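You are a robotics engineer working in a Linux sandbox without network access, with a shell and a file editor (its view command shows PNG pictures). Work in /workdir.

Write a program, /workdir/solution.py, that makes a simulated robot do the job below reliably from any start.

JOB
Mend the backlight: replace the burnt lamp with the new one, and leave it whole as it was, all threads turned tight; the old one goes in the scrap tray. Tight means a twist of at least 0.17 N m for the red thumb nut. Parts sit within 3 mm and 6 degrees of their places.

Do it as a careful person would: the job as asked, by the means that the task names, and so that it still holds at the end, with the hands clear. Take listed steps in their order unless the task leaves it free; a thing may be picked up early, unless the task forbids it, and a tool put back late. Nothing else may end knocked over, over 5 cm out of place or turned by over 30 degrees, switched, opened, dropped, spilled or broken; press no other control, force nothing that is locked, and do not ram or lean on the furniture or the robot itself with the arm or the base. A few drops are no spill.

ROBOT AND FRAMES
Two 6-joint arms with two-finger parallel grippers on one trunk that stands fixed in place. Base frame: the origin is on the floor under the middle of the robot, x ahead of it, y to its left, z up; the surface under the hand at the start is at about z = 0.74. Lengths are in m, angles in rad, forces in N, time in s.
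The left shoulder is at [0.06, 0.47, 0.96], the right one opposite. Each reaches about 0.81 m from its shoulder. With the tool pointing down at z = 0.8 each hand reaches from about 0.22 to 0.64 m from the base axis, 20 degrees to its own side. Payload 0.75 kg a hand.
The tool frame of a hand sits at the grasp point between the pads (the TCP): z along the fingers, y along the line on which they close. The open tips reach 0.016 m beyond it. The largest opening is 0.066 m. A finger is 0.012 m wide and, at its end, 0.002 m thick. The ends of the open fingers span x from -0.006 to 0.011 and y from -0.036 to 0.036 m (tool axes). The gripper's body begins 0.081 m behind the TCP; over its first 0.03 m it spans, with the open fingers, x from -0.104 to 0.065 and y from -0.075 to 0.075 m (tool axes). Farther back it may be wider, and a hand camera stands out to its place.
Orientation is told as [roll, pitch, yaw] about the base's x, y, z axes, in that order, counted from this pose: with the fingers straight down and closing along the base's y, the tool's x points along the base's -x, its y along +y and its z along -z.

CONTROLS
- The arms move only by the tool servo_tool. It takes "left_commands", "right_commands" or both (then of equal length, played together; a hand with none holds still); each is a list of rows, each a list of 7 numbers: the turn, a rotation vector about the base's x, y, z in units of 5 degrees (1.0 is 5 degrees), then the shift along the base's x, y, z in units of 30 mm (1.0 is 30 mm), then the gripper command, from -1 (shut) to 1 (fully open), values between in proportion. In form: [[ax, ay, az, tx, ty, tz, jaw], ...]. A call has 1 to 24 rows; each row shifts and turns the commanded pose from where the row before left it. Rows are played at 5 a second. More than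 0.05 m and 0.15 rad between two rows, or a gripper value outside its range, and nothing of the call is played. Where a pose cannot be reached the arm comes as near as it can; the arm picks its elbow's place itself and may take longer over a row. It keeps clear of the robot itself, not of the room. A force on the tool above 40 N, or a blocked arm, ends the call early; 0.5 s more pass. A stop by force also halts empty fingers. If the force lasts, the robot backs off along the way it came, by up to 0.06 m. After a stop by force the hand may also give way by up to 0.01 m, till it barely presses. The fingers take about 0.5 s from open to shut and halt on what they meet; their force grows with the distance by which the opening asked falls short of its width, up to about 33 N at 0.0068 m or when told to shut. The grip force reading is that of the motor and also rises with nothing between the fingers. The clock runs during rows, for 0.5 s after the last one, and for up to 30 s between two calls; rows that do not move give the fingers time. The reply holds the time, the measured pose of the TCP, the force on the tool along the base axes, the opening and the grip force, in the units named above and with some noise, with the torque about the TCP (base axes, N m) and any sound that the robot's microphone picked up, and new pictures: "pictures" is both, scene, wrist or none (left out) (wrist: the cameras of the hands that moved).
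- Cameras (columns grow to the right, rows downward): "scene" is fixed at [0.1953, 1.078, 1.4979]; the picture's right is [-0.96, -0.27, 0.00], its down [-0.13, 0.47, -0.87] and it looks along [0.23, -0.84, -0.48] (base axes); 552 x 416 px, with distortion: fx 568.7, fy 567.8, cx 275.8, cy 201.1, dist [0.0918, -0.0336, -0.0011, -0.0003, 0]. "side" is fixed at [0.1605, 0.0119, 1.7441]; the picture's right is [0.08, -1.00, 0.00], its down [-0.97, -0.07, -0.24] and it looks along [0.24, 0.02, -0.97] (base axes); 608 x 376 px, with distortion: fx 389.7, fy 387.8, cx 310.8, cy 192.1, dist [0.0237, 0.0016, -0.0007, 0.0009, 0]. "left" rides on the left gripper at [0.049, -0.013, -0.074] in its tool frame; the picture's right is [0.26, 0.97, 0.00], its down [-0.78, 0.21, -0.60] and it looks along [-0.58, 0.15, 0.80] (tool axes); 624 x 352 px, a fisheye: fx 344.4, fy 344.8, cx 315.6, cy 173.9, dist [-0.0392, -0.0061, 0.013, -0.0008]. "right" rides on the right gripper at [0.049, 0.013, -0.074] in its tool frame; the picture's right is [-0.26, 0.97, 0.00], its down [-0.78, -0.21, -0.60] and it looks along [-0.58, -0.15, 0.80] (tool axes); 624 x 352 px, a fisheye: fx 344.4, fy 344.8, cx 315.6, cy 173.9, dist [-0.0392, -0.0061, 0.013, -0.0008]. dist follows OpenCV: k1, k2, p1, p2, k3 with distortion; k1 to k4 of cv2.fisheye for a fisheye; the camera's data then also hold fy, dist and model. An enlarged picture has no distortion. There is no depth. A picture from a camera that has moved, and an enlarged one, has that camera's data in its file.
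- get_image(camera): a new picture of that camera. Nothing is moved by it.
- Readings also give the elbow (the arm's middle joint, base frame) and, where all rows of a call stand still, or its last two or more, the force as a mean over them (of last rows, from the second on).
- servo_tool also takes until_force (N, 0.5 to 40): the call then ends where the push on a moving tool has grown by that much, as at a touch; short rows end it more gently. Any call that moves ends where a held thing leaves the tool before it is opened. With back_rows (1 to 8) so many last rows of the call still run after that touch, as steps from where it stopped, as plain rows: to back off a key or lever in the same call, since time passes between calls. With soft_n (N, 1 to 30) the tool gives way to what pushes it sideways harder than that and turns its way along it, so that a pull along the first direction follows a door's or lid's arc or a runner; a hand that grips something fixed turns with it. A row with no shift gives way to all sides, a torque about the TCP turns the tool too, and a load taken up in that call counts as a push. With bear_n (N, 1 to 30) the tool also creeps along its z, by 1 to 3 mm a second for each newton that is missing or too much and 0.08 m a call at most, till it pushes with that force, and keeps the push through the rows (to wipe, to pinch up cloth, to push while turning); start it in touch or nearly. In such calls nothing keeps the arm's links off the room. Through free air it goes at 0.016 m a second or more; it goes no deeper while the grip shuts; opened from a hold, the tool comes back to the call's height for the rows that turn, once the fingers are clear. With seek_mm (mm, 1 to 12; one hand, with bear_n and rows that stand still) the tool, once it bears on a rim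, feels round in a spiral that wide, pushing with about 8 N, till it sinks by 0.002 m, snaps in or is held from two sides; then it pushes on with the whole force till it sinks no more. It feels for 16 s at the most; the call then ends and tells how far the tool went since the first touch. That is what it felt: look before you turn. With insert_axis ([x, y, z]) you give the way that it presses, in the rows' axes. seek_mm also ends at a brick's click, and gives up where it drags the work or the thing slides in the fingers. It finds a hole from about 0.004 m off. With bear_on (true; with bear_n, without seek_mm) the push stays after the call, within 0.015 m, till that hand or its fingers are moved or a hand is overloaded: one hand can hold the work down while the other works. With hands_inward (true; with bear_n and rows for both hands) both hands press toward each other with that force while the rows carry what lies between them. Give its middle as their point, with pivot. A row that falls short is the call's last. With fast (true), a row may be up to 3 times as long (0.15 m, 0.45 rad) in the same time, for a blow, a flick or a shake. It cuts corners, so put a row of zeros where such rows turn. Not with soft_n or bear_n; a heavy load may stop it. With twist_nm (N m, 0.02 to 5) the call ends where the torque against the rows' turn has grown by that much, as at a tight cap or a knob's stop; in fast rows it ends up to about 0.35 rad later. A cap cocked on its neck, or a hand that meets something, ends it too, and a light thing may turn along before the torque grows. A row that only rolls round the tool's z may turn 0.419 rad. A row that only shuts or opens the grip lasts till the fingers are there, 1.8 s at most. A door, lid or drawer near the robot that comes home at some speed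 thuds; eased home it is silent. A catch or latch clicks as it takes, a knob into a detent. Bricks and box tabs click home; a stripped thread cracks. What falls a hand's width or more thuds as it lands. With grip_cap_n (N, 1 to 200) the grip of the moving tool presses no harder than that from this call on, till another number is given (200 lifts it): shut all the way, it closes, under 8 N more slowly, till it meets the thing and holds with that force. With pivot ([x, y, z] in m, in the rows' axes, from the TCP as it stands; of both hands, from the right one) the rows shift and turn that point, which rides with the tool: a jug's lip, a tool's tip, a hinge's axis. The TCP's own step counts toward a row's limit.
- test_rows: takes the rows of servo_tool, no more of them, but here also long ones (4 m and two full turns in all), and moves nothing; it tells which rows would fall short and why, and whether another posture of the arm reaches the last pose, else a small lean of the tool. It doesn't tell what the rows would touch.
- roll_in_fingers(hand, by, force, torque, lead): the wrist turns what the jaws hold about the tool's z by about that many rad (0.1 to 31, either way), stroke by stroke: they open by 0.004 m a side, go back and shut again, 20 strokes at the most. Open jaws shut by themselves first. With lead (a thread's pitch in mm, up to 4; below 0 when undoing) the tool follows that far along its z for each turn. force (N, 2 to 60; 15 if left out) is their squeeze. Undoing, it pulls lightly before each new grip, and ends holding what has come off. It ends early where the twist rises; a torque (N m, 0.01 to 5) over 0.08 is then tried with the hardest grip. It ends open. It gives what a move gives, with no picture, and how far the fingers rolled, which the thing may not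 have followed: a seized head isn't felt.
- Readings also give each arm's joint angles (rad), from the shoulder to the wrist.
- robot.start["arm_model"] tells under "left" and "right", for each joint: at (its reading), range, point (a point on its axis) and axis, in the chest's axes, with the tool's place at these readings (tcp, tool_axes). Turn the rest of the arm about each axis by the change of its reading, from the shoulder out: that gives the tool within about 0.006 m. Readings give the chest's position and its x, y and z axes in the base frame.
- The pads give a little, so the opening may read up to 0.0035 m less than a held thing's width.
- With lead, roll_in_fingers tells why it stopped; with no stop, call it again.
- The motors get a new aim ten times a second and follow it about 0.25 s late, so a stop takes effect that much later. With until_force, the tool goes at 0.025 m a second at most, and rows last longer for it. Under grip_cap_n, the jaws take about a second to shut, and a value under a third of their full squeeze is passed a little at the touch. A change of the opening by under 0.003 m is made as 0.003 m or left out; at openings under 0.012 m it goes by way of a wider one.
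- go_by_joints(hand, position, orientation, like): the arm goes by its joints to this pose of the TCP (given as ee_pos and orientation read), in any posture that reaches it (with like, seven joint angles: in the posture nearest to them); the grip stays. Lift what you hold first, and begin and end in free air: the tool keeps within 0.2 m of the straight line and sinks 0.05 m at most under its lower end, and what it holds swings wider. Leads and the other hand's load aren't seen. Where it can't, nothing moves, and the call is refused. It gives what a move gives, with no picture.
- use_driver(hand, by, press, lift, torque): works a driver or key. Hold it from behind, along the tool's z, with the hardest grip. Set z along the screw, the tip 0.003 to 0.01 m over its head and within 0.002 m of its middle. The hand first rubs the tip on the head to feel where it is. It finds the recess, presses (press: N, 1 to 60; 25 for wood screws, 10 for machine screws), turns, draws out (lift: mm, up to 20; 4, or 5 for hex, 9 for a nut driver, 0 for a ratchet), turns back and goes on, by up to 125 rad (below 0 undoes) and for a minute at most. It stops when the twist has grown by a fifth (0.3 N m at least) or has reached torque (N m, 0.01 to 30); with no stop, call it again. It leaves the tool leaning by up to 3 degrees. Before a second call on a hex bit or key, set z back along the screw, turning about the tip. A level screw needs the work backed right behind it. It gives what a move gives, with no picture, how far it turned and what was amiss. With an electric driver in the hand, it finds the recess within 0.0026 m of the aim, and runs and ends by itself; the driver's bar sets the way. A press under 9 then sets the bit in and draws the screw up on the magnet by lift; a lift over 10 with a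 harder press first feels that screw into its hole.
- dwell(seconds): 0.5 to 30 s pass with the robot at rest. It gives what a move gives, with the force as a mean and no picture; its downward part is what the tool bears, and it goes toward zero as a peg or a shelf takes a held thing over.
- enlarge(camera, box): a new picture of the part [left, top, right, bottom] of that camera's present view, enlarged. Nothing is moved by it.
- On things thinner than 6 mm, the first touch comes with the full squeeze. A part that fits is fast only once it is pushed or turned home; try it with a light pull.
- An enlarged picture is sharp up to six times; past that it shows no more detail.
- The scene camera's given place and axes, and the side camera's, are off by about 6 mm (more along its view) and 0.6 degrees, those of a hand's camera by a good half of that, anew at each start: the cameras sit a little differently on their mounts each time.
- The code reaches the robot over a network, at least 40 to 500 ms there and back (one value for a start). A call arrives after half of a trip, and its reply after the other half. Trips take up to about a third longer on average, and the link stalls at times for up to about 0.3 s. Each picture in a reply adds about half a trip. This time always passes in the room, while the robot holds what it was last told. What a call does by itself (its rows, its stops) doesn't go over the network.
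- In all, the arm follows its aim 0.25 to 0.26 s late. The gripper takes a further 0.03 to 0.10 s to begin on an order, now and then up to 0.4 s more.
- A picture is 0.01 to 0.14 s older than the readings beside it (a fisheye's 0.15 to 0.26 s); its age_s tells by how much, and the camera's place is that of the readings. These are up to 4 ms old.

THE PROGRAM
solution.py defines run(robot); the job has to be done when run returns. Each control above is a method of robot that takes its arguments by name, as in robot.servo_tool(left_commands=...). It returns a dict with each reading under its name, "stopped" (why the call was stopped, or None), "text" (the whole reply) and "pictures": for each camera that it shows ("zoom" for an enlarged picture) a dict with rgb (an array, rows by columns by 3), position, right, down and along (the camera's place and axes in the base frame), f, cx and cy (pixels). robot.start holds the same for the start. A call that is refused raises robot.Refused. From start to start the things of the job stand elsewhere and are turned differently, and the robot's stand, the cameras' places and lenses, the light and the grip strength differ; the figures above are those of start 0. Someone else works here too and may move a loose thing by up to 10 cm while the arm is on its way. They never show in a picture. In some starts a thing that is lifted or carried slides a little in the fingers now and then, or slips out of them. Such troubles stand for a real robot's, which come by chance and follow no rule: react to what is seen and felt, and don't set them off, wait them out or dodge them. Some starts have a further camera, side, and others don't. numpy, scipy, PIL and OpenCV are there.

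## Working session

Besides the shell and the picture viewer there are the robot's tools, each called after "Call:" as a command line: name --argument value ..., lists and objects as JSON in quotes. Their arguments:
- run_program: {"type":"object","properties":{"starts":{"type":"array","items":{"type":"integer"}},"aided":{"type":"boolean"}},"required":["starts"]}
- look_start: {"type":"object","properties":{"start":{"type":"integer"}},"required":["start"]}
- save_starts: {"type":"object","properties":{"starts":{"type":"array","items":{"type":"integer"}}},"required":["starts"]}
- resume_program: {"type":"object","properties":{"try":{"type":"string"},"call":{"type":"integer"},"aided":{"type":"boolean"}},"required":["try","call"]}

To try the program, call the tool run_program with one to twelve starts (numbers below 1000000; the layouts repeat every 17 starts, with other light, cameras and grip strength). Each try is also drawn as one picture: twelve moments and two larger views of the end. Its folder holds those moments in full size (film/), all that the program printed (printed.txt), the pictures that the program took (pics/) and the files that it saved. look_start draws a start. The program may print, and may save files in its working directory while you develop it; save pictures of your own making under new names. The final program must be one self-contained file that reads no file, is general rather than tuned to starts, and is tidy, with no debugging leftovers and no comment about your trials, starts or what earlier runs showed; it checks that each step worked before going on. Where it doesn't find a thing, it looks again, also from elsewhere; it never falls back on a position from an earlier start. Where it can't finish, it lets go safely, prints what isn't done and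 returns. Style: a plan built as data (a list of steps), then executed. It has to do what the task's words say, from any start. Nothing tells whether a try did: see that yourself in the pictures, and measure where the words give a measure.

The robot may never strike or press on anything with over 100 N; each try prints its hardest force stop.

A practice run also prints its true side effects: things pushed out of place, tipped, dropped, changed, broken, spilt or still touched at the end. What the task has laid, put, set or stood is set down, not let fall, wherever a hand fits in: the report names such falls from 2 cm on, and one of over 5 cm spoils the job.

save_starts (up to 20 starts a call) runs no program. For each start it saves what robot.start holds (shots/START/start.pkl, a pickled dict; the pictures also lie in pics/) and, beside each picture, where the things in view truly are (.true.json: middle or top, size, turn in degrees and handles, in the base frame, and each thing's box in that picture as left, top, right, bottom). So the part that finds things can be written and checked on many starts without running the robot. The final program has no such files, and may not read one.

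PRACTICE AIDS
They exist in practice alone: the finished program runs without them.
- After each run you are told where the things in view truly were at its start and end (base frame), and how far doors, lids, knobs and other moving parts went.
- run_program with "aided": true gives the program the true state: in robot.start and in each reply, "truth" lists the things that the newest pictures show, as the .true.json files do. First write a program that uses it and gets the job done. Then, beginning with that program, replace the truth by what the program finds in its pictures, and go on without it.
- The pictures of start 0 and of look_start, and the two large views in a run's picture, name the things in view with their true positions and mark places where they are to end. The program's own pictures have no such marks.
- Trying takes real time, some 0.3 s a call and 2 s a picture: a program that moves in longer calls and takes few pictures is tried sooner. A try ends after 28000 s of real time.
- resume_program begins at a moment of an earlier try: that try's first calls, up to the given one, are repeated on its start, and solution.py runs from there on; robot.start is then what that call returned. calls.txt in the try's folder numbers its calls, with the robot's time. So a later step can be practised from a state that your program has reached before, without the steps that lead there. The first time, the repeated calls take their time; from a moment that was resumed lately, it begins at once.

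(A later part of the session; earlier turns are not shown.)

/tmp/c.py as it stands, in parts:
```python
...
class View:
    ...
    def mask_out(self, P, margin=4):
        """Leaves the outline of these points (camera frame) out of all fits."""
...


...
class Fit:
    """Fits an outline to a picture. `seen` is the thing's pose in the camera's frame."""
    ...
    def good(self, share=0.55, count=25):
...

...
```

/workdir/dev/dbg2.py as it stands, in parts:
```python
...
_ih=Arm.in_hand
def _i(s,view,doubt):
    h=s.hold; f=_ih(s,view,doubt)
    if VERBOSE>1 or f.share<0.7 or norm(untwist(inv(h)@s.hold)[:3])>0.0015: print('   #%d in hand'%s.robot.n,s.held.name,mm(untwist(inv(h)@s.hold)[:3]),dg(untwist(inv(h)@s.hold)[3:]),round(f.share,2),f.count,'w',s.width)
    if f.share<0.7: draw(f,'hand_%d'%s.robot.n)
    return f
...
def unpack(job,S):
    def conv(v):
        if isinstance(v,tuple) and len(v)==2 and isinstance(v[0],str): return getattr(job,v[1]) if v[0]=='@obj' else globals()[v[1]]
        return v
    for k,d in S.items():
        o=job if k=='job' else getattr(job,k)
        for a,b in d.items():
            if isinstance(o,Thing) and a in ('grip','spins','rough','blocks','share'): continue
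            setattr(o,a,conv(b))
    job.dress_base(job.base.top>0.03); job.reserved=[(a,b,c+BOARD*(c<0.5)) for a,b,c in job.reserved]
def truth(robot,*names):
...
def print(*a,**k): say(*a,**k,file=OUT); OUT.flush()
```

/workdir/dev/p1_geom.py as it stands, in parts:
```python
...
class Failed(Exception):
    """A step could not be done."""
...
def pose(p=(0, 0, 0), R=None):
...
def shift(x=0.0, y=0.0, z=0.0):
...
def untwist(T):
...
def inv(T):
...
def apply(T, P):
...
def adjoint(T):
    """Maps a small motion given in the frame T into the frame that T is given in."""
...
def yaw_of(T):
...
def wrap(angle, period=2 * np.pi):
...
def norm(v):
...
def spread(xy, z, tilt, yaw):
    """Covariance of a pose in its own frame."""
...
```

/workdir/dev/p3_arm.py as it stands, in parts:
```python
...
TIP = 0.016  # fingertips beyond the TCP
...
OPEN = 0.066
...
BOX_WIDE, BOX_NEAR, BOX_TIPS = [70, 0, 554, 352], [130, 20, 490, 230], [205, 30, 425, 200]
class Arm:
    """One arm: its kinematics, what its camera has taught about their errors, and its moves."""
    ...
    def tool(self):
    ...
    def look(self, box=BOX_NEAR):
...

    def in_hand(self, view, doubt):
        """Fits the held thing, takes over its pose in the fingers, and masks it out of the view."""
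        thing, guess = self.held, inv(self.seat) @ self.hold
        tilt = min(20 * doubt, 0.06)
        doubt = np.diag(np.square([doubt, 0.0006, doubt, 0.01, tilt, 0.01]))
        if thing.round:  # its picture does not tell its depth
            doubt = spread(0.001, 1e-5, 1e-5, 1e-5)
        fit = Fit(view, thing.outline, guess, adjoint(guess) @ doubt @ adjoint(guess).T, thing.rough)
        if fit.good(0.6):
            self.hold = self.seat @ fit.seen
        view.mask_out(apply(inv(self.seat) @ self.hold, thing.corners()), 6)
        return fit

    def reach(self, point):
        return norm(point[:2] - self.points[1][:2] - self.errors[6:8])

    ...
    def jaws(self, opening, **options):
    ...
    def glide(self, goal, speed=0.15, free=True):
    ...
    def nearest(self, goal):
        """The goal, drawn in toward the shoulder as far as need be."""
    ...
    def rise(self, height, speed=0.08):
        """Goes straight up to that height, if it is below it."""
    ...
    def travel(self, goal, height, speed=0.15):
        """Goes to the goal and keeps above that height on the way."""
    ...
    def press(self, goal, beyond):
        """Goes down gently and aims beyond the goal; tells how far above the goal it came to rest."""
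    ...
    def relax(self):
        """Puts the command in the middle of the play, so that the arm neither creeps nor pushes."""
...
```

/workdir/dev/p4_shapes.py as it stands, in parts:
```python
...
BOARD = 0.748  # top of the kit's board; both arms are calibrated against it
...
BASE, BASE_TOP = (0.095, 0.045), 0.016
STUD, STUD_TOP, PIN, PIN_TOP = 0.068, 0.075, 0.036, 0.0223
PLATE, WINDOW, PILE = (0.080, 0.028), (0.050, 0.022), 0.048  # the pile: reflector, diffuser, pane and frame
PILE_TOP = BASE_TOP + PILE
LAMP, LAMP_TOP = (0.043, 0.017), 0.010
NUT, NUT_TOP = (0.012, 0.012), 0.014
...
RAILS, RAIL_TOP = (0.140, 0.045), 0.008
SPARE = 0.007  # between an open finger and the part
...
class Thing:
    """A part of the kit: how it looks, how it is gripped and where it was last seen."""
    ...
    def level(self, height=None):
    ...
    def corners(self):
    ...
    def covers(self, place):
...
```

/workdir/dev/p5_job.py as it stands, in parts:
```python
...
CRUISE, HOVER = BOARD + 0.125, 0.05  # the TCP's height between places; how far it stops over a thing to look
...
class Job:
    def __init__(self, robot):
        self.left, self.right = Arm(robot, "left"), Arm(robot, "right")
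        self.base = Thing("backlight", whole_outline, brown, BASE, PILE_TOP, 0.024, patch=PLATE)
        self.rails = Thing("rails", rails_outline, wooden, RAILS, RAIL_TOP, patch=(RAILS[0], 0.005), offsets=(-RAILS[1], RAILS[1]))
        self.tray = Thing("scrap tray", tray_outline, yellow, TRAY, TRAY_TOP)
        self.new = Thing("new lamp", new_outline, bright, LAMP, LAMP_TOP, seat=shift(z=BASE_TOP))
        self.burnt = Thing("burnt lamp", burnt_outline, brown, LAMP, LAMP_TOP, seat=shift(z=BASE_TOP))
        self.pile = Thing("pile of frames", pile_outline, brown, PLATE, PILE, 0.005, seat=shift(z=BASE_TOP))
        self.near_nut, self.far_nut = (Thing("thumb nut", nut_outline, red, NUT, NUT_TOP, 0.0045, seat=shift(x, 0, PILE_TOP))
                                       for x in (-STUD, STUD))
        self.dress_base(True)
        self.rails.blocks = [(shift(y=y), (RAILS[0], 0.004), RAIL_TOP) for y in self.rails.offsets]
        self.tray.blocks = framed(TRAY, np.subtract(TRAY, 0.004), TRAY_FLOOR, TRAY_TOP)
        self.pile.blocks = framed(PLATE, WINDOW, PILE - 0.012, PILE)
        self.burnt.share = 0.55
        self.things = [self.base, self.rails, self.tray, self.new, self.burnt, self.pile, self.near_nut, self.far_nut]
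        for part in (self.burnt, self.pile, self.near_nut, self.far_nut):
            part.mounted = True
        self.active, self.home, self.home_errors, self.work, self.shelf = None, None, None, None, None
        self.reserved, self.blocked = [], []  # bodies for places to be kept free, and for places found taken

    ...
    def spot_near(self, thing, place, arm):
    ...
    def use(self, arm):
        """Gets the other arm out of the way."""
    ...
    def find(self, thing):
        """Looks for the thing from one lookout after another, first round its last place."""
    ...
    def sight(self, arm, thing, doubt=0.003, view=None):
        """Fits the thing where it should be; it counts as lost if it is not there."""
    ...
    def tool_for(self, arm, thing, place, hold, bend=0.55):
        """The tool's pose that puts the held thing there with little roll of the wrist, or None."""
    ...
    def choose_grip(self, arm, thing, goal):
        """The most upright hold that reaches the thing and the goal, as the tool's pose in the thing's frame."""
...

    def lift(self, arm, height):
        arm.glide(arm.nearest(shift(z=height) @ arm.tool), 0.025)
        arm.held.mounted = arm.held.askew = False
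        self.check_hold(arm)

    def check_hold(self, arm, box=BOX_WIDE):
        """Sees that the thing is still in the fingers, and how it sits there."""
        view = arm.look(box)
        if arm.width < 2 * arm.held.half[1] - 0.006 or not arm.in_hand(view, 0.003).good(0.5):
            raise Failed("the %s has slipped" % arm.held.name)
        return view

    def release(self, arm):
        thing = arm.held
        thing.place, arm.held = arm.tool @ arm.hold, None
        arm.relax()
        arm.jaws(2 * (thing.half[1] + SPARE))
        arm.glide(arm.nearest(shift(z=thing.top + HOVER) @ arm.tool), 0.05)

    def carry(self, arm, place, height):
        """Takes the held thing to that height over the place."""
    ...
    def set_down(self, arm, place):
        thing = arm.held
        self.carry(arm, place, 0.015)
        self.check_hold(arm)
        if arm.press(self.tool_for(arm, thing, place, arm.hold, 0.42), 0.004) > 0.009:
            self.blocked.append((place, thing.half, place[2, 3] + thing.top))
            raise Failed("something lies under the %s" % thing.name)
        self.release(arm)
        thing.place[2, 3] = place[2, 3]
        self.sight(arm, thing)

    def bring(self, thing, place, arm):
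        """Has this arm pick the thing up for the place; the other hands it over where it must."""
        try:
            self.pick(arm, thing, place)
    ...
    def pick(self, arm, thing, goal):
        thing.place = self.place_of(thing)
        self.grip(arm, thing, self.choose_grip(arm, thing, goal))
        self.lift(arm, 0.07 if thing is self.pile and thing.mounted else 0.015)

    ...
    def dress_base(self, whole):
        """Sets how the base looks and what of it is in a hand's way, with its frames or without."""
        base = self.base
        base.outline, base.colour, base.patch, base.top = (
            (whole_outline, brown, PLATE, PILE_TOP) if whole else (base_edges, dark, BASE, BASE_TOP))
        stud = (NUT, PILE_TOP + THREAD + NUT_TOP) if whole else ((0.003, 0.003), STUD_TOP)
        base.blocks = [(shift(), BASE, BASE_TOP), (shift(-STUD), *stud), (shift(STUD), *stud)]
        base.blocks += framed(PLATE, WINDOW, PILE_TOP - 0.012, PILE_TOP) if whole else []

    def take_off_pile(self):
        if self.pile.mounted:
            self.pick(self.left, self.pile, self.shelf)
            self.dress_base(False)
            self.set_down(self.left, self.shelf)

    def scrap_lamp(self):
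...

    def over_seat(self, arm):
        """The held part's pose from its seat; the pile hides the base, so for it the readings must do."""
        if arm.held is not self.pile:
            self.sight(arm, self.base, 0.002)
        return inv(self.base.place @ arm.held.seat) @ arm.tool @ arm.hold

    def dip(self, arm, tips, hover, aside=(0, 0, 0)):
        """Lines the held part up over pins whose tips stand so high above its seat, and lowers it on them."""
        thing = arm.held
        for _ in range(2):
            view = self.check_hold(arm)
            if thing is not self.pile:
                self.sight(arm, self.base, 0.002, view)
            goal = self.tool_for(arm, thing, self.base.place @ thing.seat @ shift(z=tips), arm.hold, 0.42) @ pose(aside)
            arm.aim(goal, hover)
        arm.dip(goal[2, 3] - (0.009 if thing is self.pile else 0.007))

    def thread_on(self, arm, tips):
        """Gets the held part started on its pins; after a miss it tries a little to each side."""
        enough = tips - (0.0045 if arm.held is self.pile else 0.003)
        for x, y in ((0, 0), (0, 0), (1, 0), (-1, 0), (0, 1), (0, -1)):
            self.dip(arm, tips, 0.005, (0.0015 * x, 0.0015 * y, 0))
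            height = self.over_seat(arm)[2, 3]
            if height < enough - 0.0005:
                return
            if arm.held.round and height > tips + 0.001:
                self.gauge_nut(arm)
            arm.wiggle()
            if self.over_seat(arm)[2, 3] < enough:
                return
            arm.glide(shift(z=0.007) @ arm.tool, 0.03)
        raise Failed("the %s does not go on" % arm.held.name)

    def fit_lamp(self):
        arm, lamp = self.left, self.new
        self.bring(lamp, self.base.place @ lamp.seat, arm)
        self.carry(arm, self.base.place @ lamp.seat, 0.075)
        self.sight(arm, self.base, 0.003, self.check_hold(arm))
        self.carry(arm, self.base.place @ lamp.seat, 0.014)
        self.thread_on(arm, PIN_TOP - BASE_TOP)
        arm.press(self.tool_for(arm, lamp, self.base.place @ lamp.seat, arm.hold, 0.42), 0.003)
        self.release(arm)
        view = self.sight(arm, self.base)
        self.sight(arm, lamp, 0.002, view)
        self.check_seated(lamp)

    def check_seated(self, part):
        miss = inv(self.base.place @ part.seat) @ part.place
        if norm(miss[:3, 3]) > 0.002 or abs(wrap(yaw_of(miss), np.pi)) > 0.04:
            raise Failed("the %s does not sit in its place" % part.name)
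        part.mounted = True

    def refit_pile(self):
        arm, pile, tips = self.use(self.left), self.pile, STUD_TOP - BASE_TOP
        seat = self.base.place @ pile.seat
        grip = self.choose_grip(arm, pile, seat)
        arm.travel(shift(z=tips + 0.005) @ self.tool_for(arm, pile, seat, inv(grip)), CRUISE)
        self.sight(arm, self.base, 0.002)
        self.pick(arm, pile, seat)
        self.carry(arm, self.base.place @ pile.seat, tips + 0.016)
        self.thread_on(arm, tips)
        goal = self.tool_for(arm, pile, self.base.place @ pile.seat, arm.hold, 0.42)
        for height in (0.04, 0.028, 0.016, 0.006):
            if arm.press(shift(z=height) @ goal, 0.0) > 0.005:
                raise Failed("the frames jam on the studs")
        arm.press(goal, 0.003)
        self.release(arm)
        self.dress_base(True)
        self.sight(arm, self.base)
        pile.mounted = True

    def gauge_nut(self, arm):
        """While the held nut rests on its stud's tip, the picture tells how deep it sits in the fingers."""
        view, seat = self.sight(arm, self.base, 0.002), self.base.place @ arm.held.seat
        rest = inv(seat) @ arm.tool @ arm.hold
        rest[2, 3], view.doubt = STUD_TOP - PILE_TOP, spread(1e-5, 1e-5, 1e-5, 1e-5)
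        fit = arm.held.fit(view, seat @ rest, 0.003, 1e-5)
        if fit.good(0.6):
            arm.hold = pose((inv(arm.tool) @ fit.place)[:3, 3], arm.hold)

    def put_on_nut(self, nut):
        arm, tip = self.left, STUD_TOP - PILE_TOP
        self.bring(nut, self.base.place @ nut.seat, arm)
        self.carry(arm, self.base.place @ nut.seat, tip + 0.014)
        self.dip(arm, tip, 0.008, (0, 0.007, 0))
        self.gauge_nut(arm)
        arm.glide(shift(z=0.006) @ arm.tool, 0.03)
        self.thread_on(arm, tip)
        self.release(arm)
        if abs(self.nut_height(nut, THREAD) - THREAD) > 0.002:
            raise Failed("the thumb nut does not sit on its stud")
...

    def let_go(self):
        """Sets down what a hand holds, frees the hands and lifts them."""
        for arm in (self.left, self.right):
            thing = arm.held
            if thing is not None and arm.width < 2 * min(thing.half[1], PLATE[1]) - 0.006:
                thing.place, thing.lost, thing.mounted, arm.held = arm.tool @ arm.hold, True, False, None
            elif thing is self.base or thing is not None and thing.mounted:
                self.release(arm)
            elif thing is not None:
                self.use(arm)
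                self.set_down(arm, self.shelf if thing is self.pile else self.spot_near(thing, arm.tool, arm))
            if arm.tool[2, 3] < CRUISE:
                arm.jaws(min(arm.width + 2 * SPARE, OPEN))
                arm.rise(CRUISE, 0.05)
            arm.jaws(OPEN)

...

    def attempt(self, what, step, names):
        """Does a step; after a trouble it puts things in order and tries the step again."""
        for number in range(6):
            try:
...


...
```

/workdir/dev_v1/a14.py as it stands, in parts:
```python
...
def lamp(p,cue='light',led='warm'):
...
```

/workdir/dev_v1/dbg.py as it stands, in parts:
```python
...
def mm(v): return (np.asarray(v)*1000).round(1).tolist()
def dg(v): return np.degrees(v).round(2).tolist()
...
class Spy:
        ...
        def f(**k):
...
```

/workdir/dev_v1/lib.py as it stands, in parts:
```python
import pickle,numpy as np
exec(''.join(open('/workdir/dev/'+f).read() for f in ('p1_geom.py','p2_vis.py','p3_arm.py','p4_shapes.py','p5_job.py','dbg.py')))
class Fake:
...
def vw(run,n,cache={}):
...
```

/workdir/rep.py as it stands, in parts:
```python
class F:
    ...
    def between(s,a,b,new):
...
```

View /tmp/m.png

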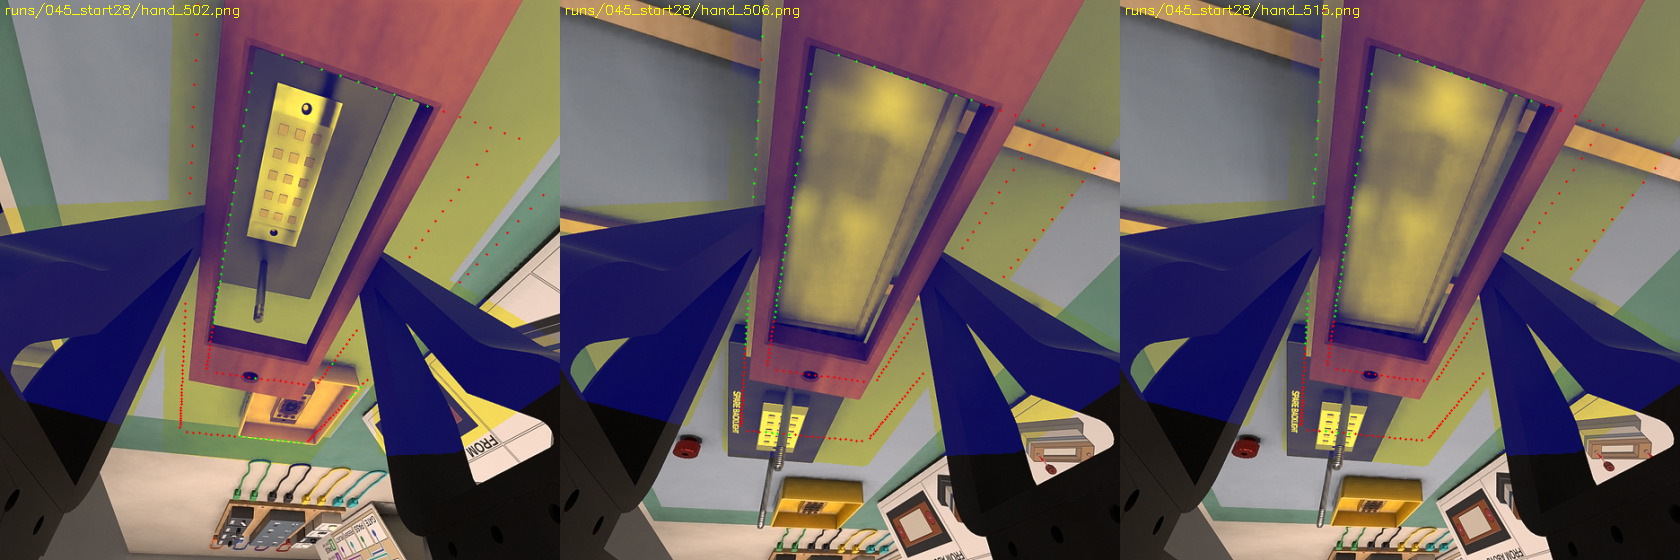

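```bash
cd /workdir; cat > /tmp/ed.py <<'E'
exec(open('/workdir/rep.py').read())
a=F('p3_arm.py')
a.between('''    def in_hand(self, view, doubt):''','''    def reach(self''','''    def in_hand(self, view):
        """Fits the held thing, takes over its pose in the fingers, and masks it out of the view."""
        thing, fits = self.held, []
        doubt = np.diag(np.square([0.003, 0.0006, 0.003, 0.01, 0.06, 0.01]))
        if thing.round:  # its picture does not tell its depth
            doubt = spread(0.001, 1e-5, 1e-5, 1e-5)
        for sunk in np.arange(0, thing.top - 0.005, 0.01):
            guess = inv(self.seat) @ shift(z=sunk) @ self.hold
            fits.append(Fit(view, thing.outline, guess, adjoint(guess) @ doubt @ adjoint(guess).T, thing.rough))
            if fits[-1].good(0.75):
                break
        fit = max(fits, key=lambda fit: fit.share)
        if fit.good(0.6):
            self.hold = self.seat @ fit.seen
        view.mask_out(apply(inv(self.seat) @ self.hold, thing.corners()), 6)
        return fit

''')
s=F('p4_shapes.py')
s('''PILE_TOP = BASE_TOP + PILE
''','''LAYERS = (0.020, 0.028, 0.036)  # where the upper three begin
PILE_TOP = BASE_TOP + PILE
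''')
j=F('p5_job.py')
j.between('''    def lift(self, arm, height):''','''    def release(self''','''    def lift(self, arm, height):
        thing, before = arm.held, arm.hold[2, 3]
        thing.mounted = thing.askew = False
        arm.glide(arm.nearest(shift(z=height) @ arm.tool), 0.025 if height < 0.02 else 0.04)
        self.check_hold(arm)
        if arm.hold[2, 3] > before + 0.007:
            raise Failed("the %s has sunk in the fingers" % thing.name)

    def check_hold(self, arm, share=0.5):
        """Sees that the thing is still in the fingers, and how it sits there."""
        view = arm.look(BOX_WIDE)
        if arm.empty() or arm.in_hand(view).share < share:
            raise Failed("the %s has slipped" % arm.held.name)
        return view

''')
a('''    def reach(self, point):''','''    def empty(self):
        return self.width < 2 * min(self.held.half[1], PLATE[1]) - 0.006

    def reach(self, point):''')
j('''        self.check_hold(arm)
        if arm.press(self.tool_for(arm, thing, place, arm.hold, 0.42), 0.004) > 0.009:''','''        self.check_hold(arm, 0.0)
        if arm.press(self.tool_for(arm, thing, place, arm.hold, 0.42), 0.004) > 0.009 and thing is not self.pile:''')
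j('''        self.lift(arm, 0.07 if thing is self.pile and thing.mounted else 0.015)''','''        self.lift(arm, BOARD + STUD_TOP + 0.017 - thing.place[2, 3] if thing is self.pile else 0.015)''')
j('''        for x, y in ((0, 0), (0, 0), (1, 0), (-1, 0), (0, 1), (0, -1)):
''','''        sheared = [(2, 0), (-2, 0), (3, 0), (-3, 0)] if arm.held is self.pile else []
        for x, y in [(0, 0), (0, 0), (1, 0), (-1, 0), (0, 1), (0, -1)] + sheared:
''')
j.between('''    def refit_pile(self):''','''    def gauge_nut''','''    def refit_pile(self):
        arm, pile, tips = self.use(self.left), self.pile, STUD_TOP - BASE_TOP
        if not pile.mounted:
            seat = self.base.place @ pile.seat
            grip = self.choose_grip(arm, pile, seat)
            arm.travel(shift(z=tips + 0.005) @ self.tool_for(arm, pile, seat, inv(grip)), CRUISE)
            self.sight(arm, self.base, 0.002)
            self.pick(arm, pile, seat)
            self.lower_on_studs(arm)

    def lower_on_studs(self, arm):
        """Threads the held pile on. A layer that catches on the studs' tips is gripped and lined up anew."""
        pile, tips = self.pile, STUD_TOP - BASE_TOP
        self.carry(arm, self.base.place @ pile.seat, tips + 0.016)
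        self.thread_on(arm, tips)
        for layer in LAYERS:
            arm.press(self.seat_goal(arm, tips - layer - 0.007), 0.0)
            self.check_hold(arm)
            if self.over_seat(arm)[2, 3] > tips - layer - 0.003:
                self.grip_higher(arm)
                self.thread_on(arm, tips - layer)
        arm.press(self.seat_goal(arm, 0.006), 0.0)
        arm.press(self.seat_goal(arm, 0.0), 0.003)
        self.release(arm)
        self.check_pile(arm)

    def grip_higher(self, arm):
        """Lets the layers that are on the studs slide down, and takes those that rest on the tips."""
        place, goal = arm.tool @ arm.hold, arm.tool
        goal[2, 3] = self.base.place[2, 3] + STUD_TOP + TIP + 0.002
        arm.relax()
        arm.jaws(2 * PLATE[1] + 0.003)
        arm.glide(goal, 0.03)
        arm.jaws(0.0)
        arm.hold = inv(arm.tool) @ place
        arm.glide(shift(z=0.006) @ arm.tool, 0.03)

''')
j('''            goal = self.tool_for(arm, thing, self.base.place @ thing.seat @ shift(z=tips), arm.hold, 0.42) @ pose(aside)
''','''            goal = self.seat_goal(arm, tips) @ pose(aside)
''')
j('''    def over_seat(self, arm):''','''    def seat_goal(self, arm, height):
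        """The tool's pose that has the held part so high over its seat."""
        return self.tool_for(arm, arm.held, self.base.place @ arm.held.seat @ shift(z=height), arm.hold, 0.42)

    def over_seat(self, arm):''')
j('''        arm.press(self.tool_for(arm, lamp, self.base.place @ lamp.seat, arm.hold, 0.42), 0.003)
        self.release(arm)
        view = self.sight(arm, self.base)
        self.sight(arm, lamp, 0.002, view)
        self.check_seated(lamp)
''','''        arm.press(self.seat_goal(arm, 0.0), 0.003)
        self.release(arm)
        self.sight(arm, lamp, 0.002, self.sight(arm, self.base))
        lamp.mounted = self.seated(lamp, 0.002)
        if not lamp.mounted:
            raise Failed("the new lamp does not sit on its pins")
''')
j.between('''    def check_seated(self, part):''','''    def refit_pile''','''    def seated(self, part, within):
        miss = inv(self.base.place @ part.seat) @ part.place
        return norm(miss[:3, 3]) < within and abs(wrap(yaw_of(miss), np.pi)) < 0.04

''')
j('''        self.release(arm)
        self.check_pile(arm)
''','''        self.release(arm)
        self.sight(arm, pile, 0.002)
        if not self.seated(pile, 0.004):
            raise Failed("the frames do not sit on the studs")
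        self.dress_base(True)
        self.sight(arm, self.base)
''')
j('''        base = self.base
        base.outline''','''        base, self.pile.mounted = self.base, whole
        base.outline''')
j('''        for part in (self.burnt, self.pile, self.near_nut, self.far_nut):''','''        for part in (self.burnt, self.near_nut, self.far_nut):''')
j('''            self.pick(self.left, self.pile, self.shelf)
            self.dress_base(False)
            self.set_down(self.left, self.shelf)
''','''            self.pick(self.left, self.pile, self.shelf)
            self.set_down(self.left, self.shelf)
''')
j('''        thing.mounted = thing.askew = False
''','''        thing.mounted = thing.askew = False
        if thing is self.pile:
            self.dress_base(False)
''')
j.between('''    def let_go(self):''','''    def attempt(self''','''    def put_back_pile(self, arm):
        """Layers that slipped out lie straight below, so the rest goes down there too."""
        place = arm.tool @ arm.hold
        if self.base.covers(place):
            self.lower_on_studs(arm)
        else:
            self.set_down(arm, level(np.r_[place[:2, 3], self.pile.place[2, 3]], yaw_of(place))
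                          if self.pile.covers(place) else self.shelf)

    def let_go(self):
        """Sets down what a hand holds, frees the hands and lifts them."""
        for arm in (self.left, self.right):
            thing = arm.held
            if thing is not None and arm.empty():
                thing.place, thing.lost, arm.held = arm.tool @ arm.hold, True, None
            elif thing is self.base:
                self.release(arm)
            elif thing is self.pile:
                self.put_back_pile(self.use(arm))
            elif thing is not None:
                self.set_down(self.use(arm), self.spot_near(thing, arm.tool, arm))
            if arm.tool[2, 3] < CRUISE:
                arm.jaws(min(arm.width + 2 * SPARE, OPEN))
                arm.rise(CRUISE, 0.05)
            arm.jaws(OPEN)

    def recover(self):
        self.let_go()
        for thing in self.things:
            if thing.lost:
                self.find(thing)
        if not self.pile.mounted and self.seated(self.pile, 0.004):
            self.dress_base(True)
        elif not self.pile.mounted and (self.pile.askew or not -0.004 < self.pile.place[2, 3] - BOARD < RAIL_TOP + 0.004):
            raise Failed("the frames have fallen apart")

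''')
d=F('dbg2.py')
d('''def _i(s,view,doubt):
    h=s.hold; f=_ih(s,view,doubt)''','''def _i(s,view):
    h=s.hold; f=_ih(s,view)''')
d("job.dress_base(job.base.top>0.03);","job.dress_base(job.pile.mounted);")
E
python3 /tmp/ed.py; ./build.sh ""; cat > /tmp/a.py <<'E'
exec(open('/workdir/dev/lib.py').read())
import time
run='/workdir/runs/045_start28'
class A: pass
for n in (498,502,506,515):
    v=vw(run,n); a=A(); a.held=Thing("pile", pile_outline, brown, PLATE, PILE, 0.005); a.seat=v.meta['seat']; a.hold=v.meta['hold']; h=a.hold
    t=time.time(); f=Arm.in_hand(a,v); print(n,mm(untwist(inv(h)@a.hold)[:3]),dg(untwist(inv(h)@a.hold)[3:]),round(f.share,2),f.count,time.time()-t)
E
python3 /tmp/a.py; grep -E "^==|home" runs/045_start29/log.txt runs/045_start25/log.txt | cut -c1-250 | grep -E "home| 8 | 9 | 11 | 12 "
```

```text
498 [1.3, -0.1, -0.2] [-0.38, 0.24, 0.06] 0.96 180 0.0662546157836914
502 [-0.2, 1.0, -27.4] [1.18, -0.07, -0.01] 0.9 196 0.10664248466491699
506 [-0.4, 1.0, -27.5] [1.27, 0.39, -0.04] 0.96 209 0.11535167694091797
515 [-0.5, 1.0, -27.5] [1.26, 0.49, -0.05] 0.96 209 0.1040945053100586
runs/045_start29/log.txt:   home (471.6 36.6 748.2|-91.6 t0.0) work (369.1 108.3 748.0|-91.6 t0.0) shelf (473.5 265.5 756.0|-91.6 t0.0) new (309.8 -148.4 748.5|140.8 t0.0) tray (484.1 -175.4 748.0|48.8 t0.0) rails (448.5 266.1 749.1|178.4 t0.0)
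runs/045_start29/log.txt:== 9 #358 put the burnt lamp in the scrap tray
runs/045_start29/log.txt:== 11 #468 put the frames back on the studs
runs/045_start29/log.txt:== 12 #510 put the near thumb nut on its stud
runs/045_start25/log.txt:   home (467.5 23.1 747.8|-91.0 t0.0) work (375.2 93.5 748.0|-91.0 t0.0) shelf (477.7 251.9 756.0|-90.9 t0.0) new (314.8 -239.7 748.3|41.2 t0.0) tray (510.3 -211.7 748.0|89.0 t0.0) rails (442.7 252.4 749.1|179.1 t0.0)
runs/045_start25/log.txt:== 9 #344 put the burnt lamp in the scrap tray
runs/045_start25/log.txt:== 11 #445 put the frames back on the studs
runs/045_start25/log.txt:== 12 #485 put the near thumb nut on its stud
```

```bash
cd /workdir; ls; ls dev; wc -l dev/p*.py; cat build.sh
```

```text
__pycache__
build.sh
dev
dev_v1
mont.py
pics
rep.py
runs
shots
solution.py
start0
summ.py
view
a1.py
a10.py
a11.py
a12.py
a13.py
a14.py
a15.py
a16.py
a17.py
a18.py
a19.py
a2.py
a20.py
a21.py
a22.py
a23.py
a24.py
a25.py
a26.py
a27.py
a28.py
a29.py
a3.py
a4.py
a5.py
a6.py
a7.py
a8.py
a9.py
base0.py
cal.py
dbg.py
dbg2.py
drop.py
e1.py
e10.py
e11.py
e12.py
e13.py
e14.py
e15.py
e16.py
e17.py
e18.py
e19.py
e2.py
e20.py
e21.py
e22.py
e23.py
e24.py
e3.py
e4.py
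e5.py
e6.py
e7.py
e8.py
e9.py
fallback_v1.py
kin0.py
lib.py
p1_geom.py
p2_vis.py
p3_arm.old
p3_arm.py
p4_shapes.py
p5_job.py
plot.py
vis0.py
   94 dev/p1_geom.py
  212 dev/p2_vis.py
  375 dev/p3_arm.py
  209 dev/p4_shapes.py
  681 dev/p5_job.py
   11 dev/plot.py
 1582 total
#!/bin/bash
# usage: build.sh "python lines" [state.pkl] [experiment.py]
cd /workdir; cat dev/p1_geom.py dev/p2_vis.py dev/p3_arm.py dev/p4_shapes.py dev/p5_job.py dev/dbg.py dev/dbg2.py $3 > solution.py
echo "$1" >> solution.py
if [ -n "$2" ]; then echo "STATE='$(base64 -w0 $2)'" >> solution.py; python3 -c "import pickle;print('resume at call',pickle.load(open('$2','rb'))['n'])"; fi
python3 -m py_compile solution.py
```

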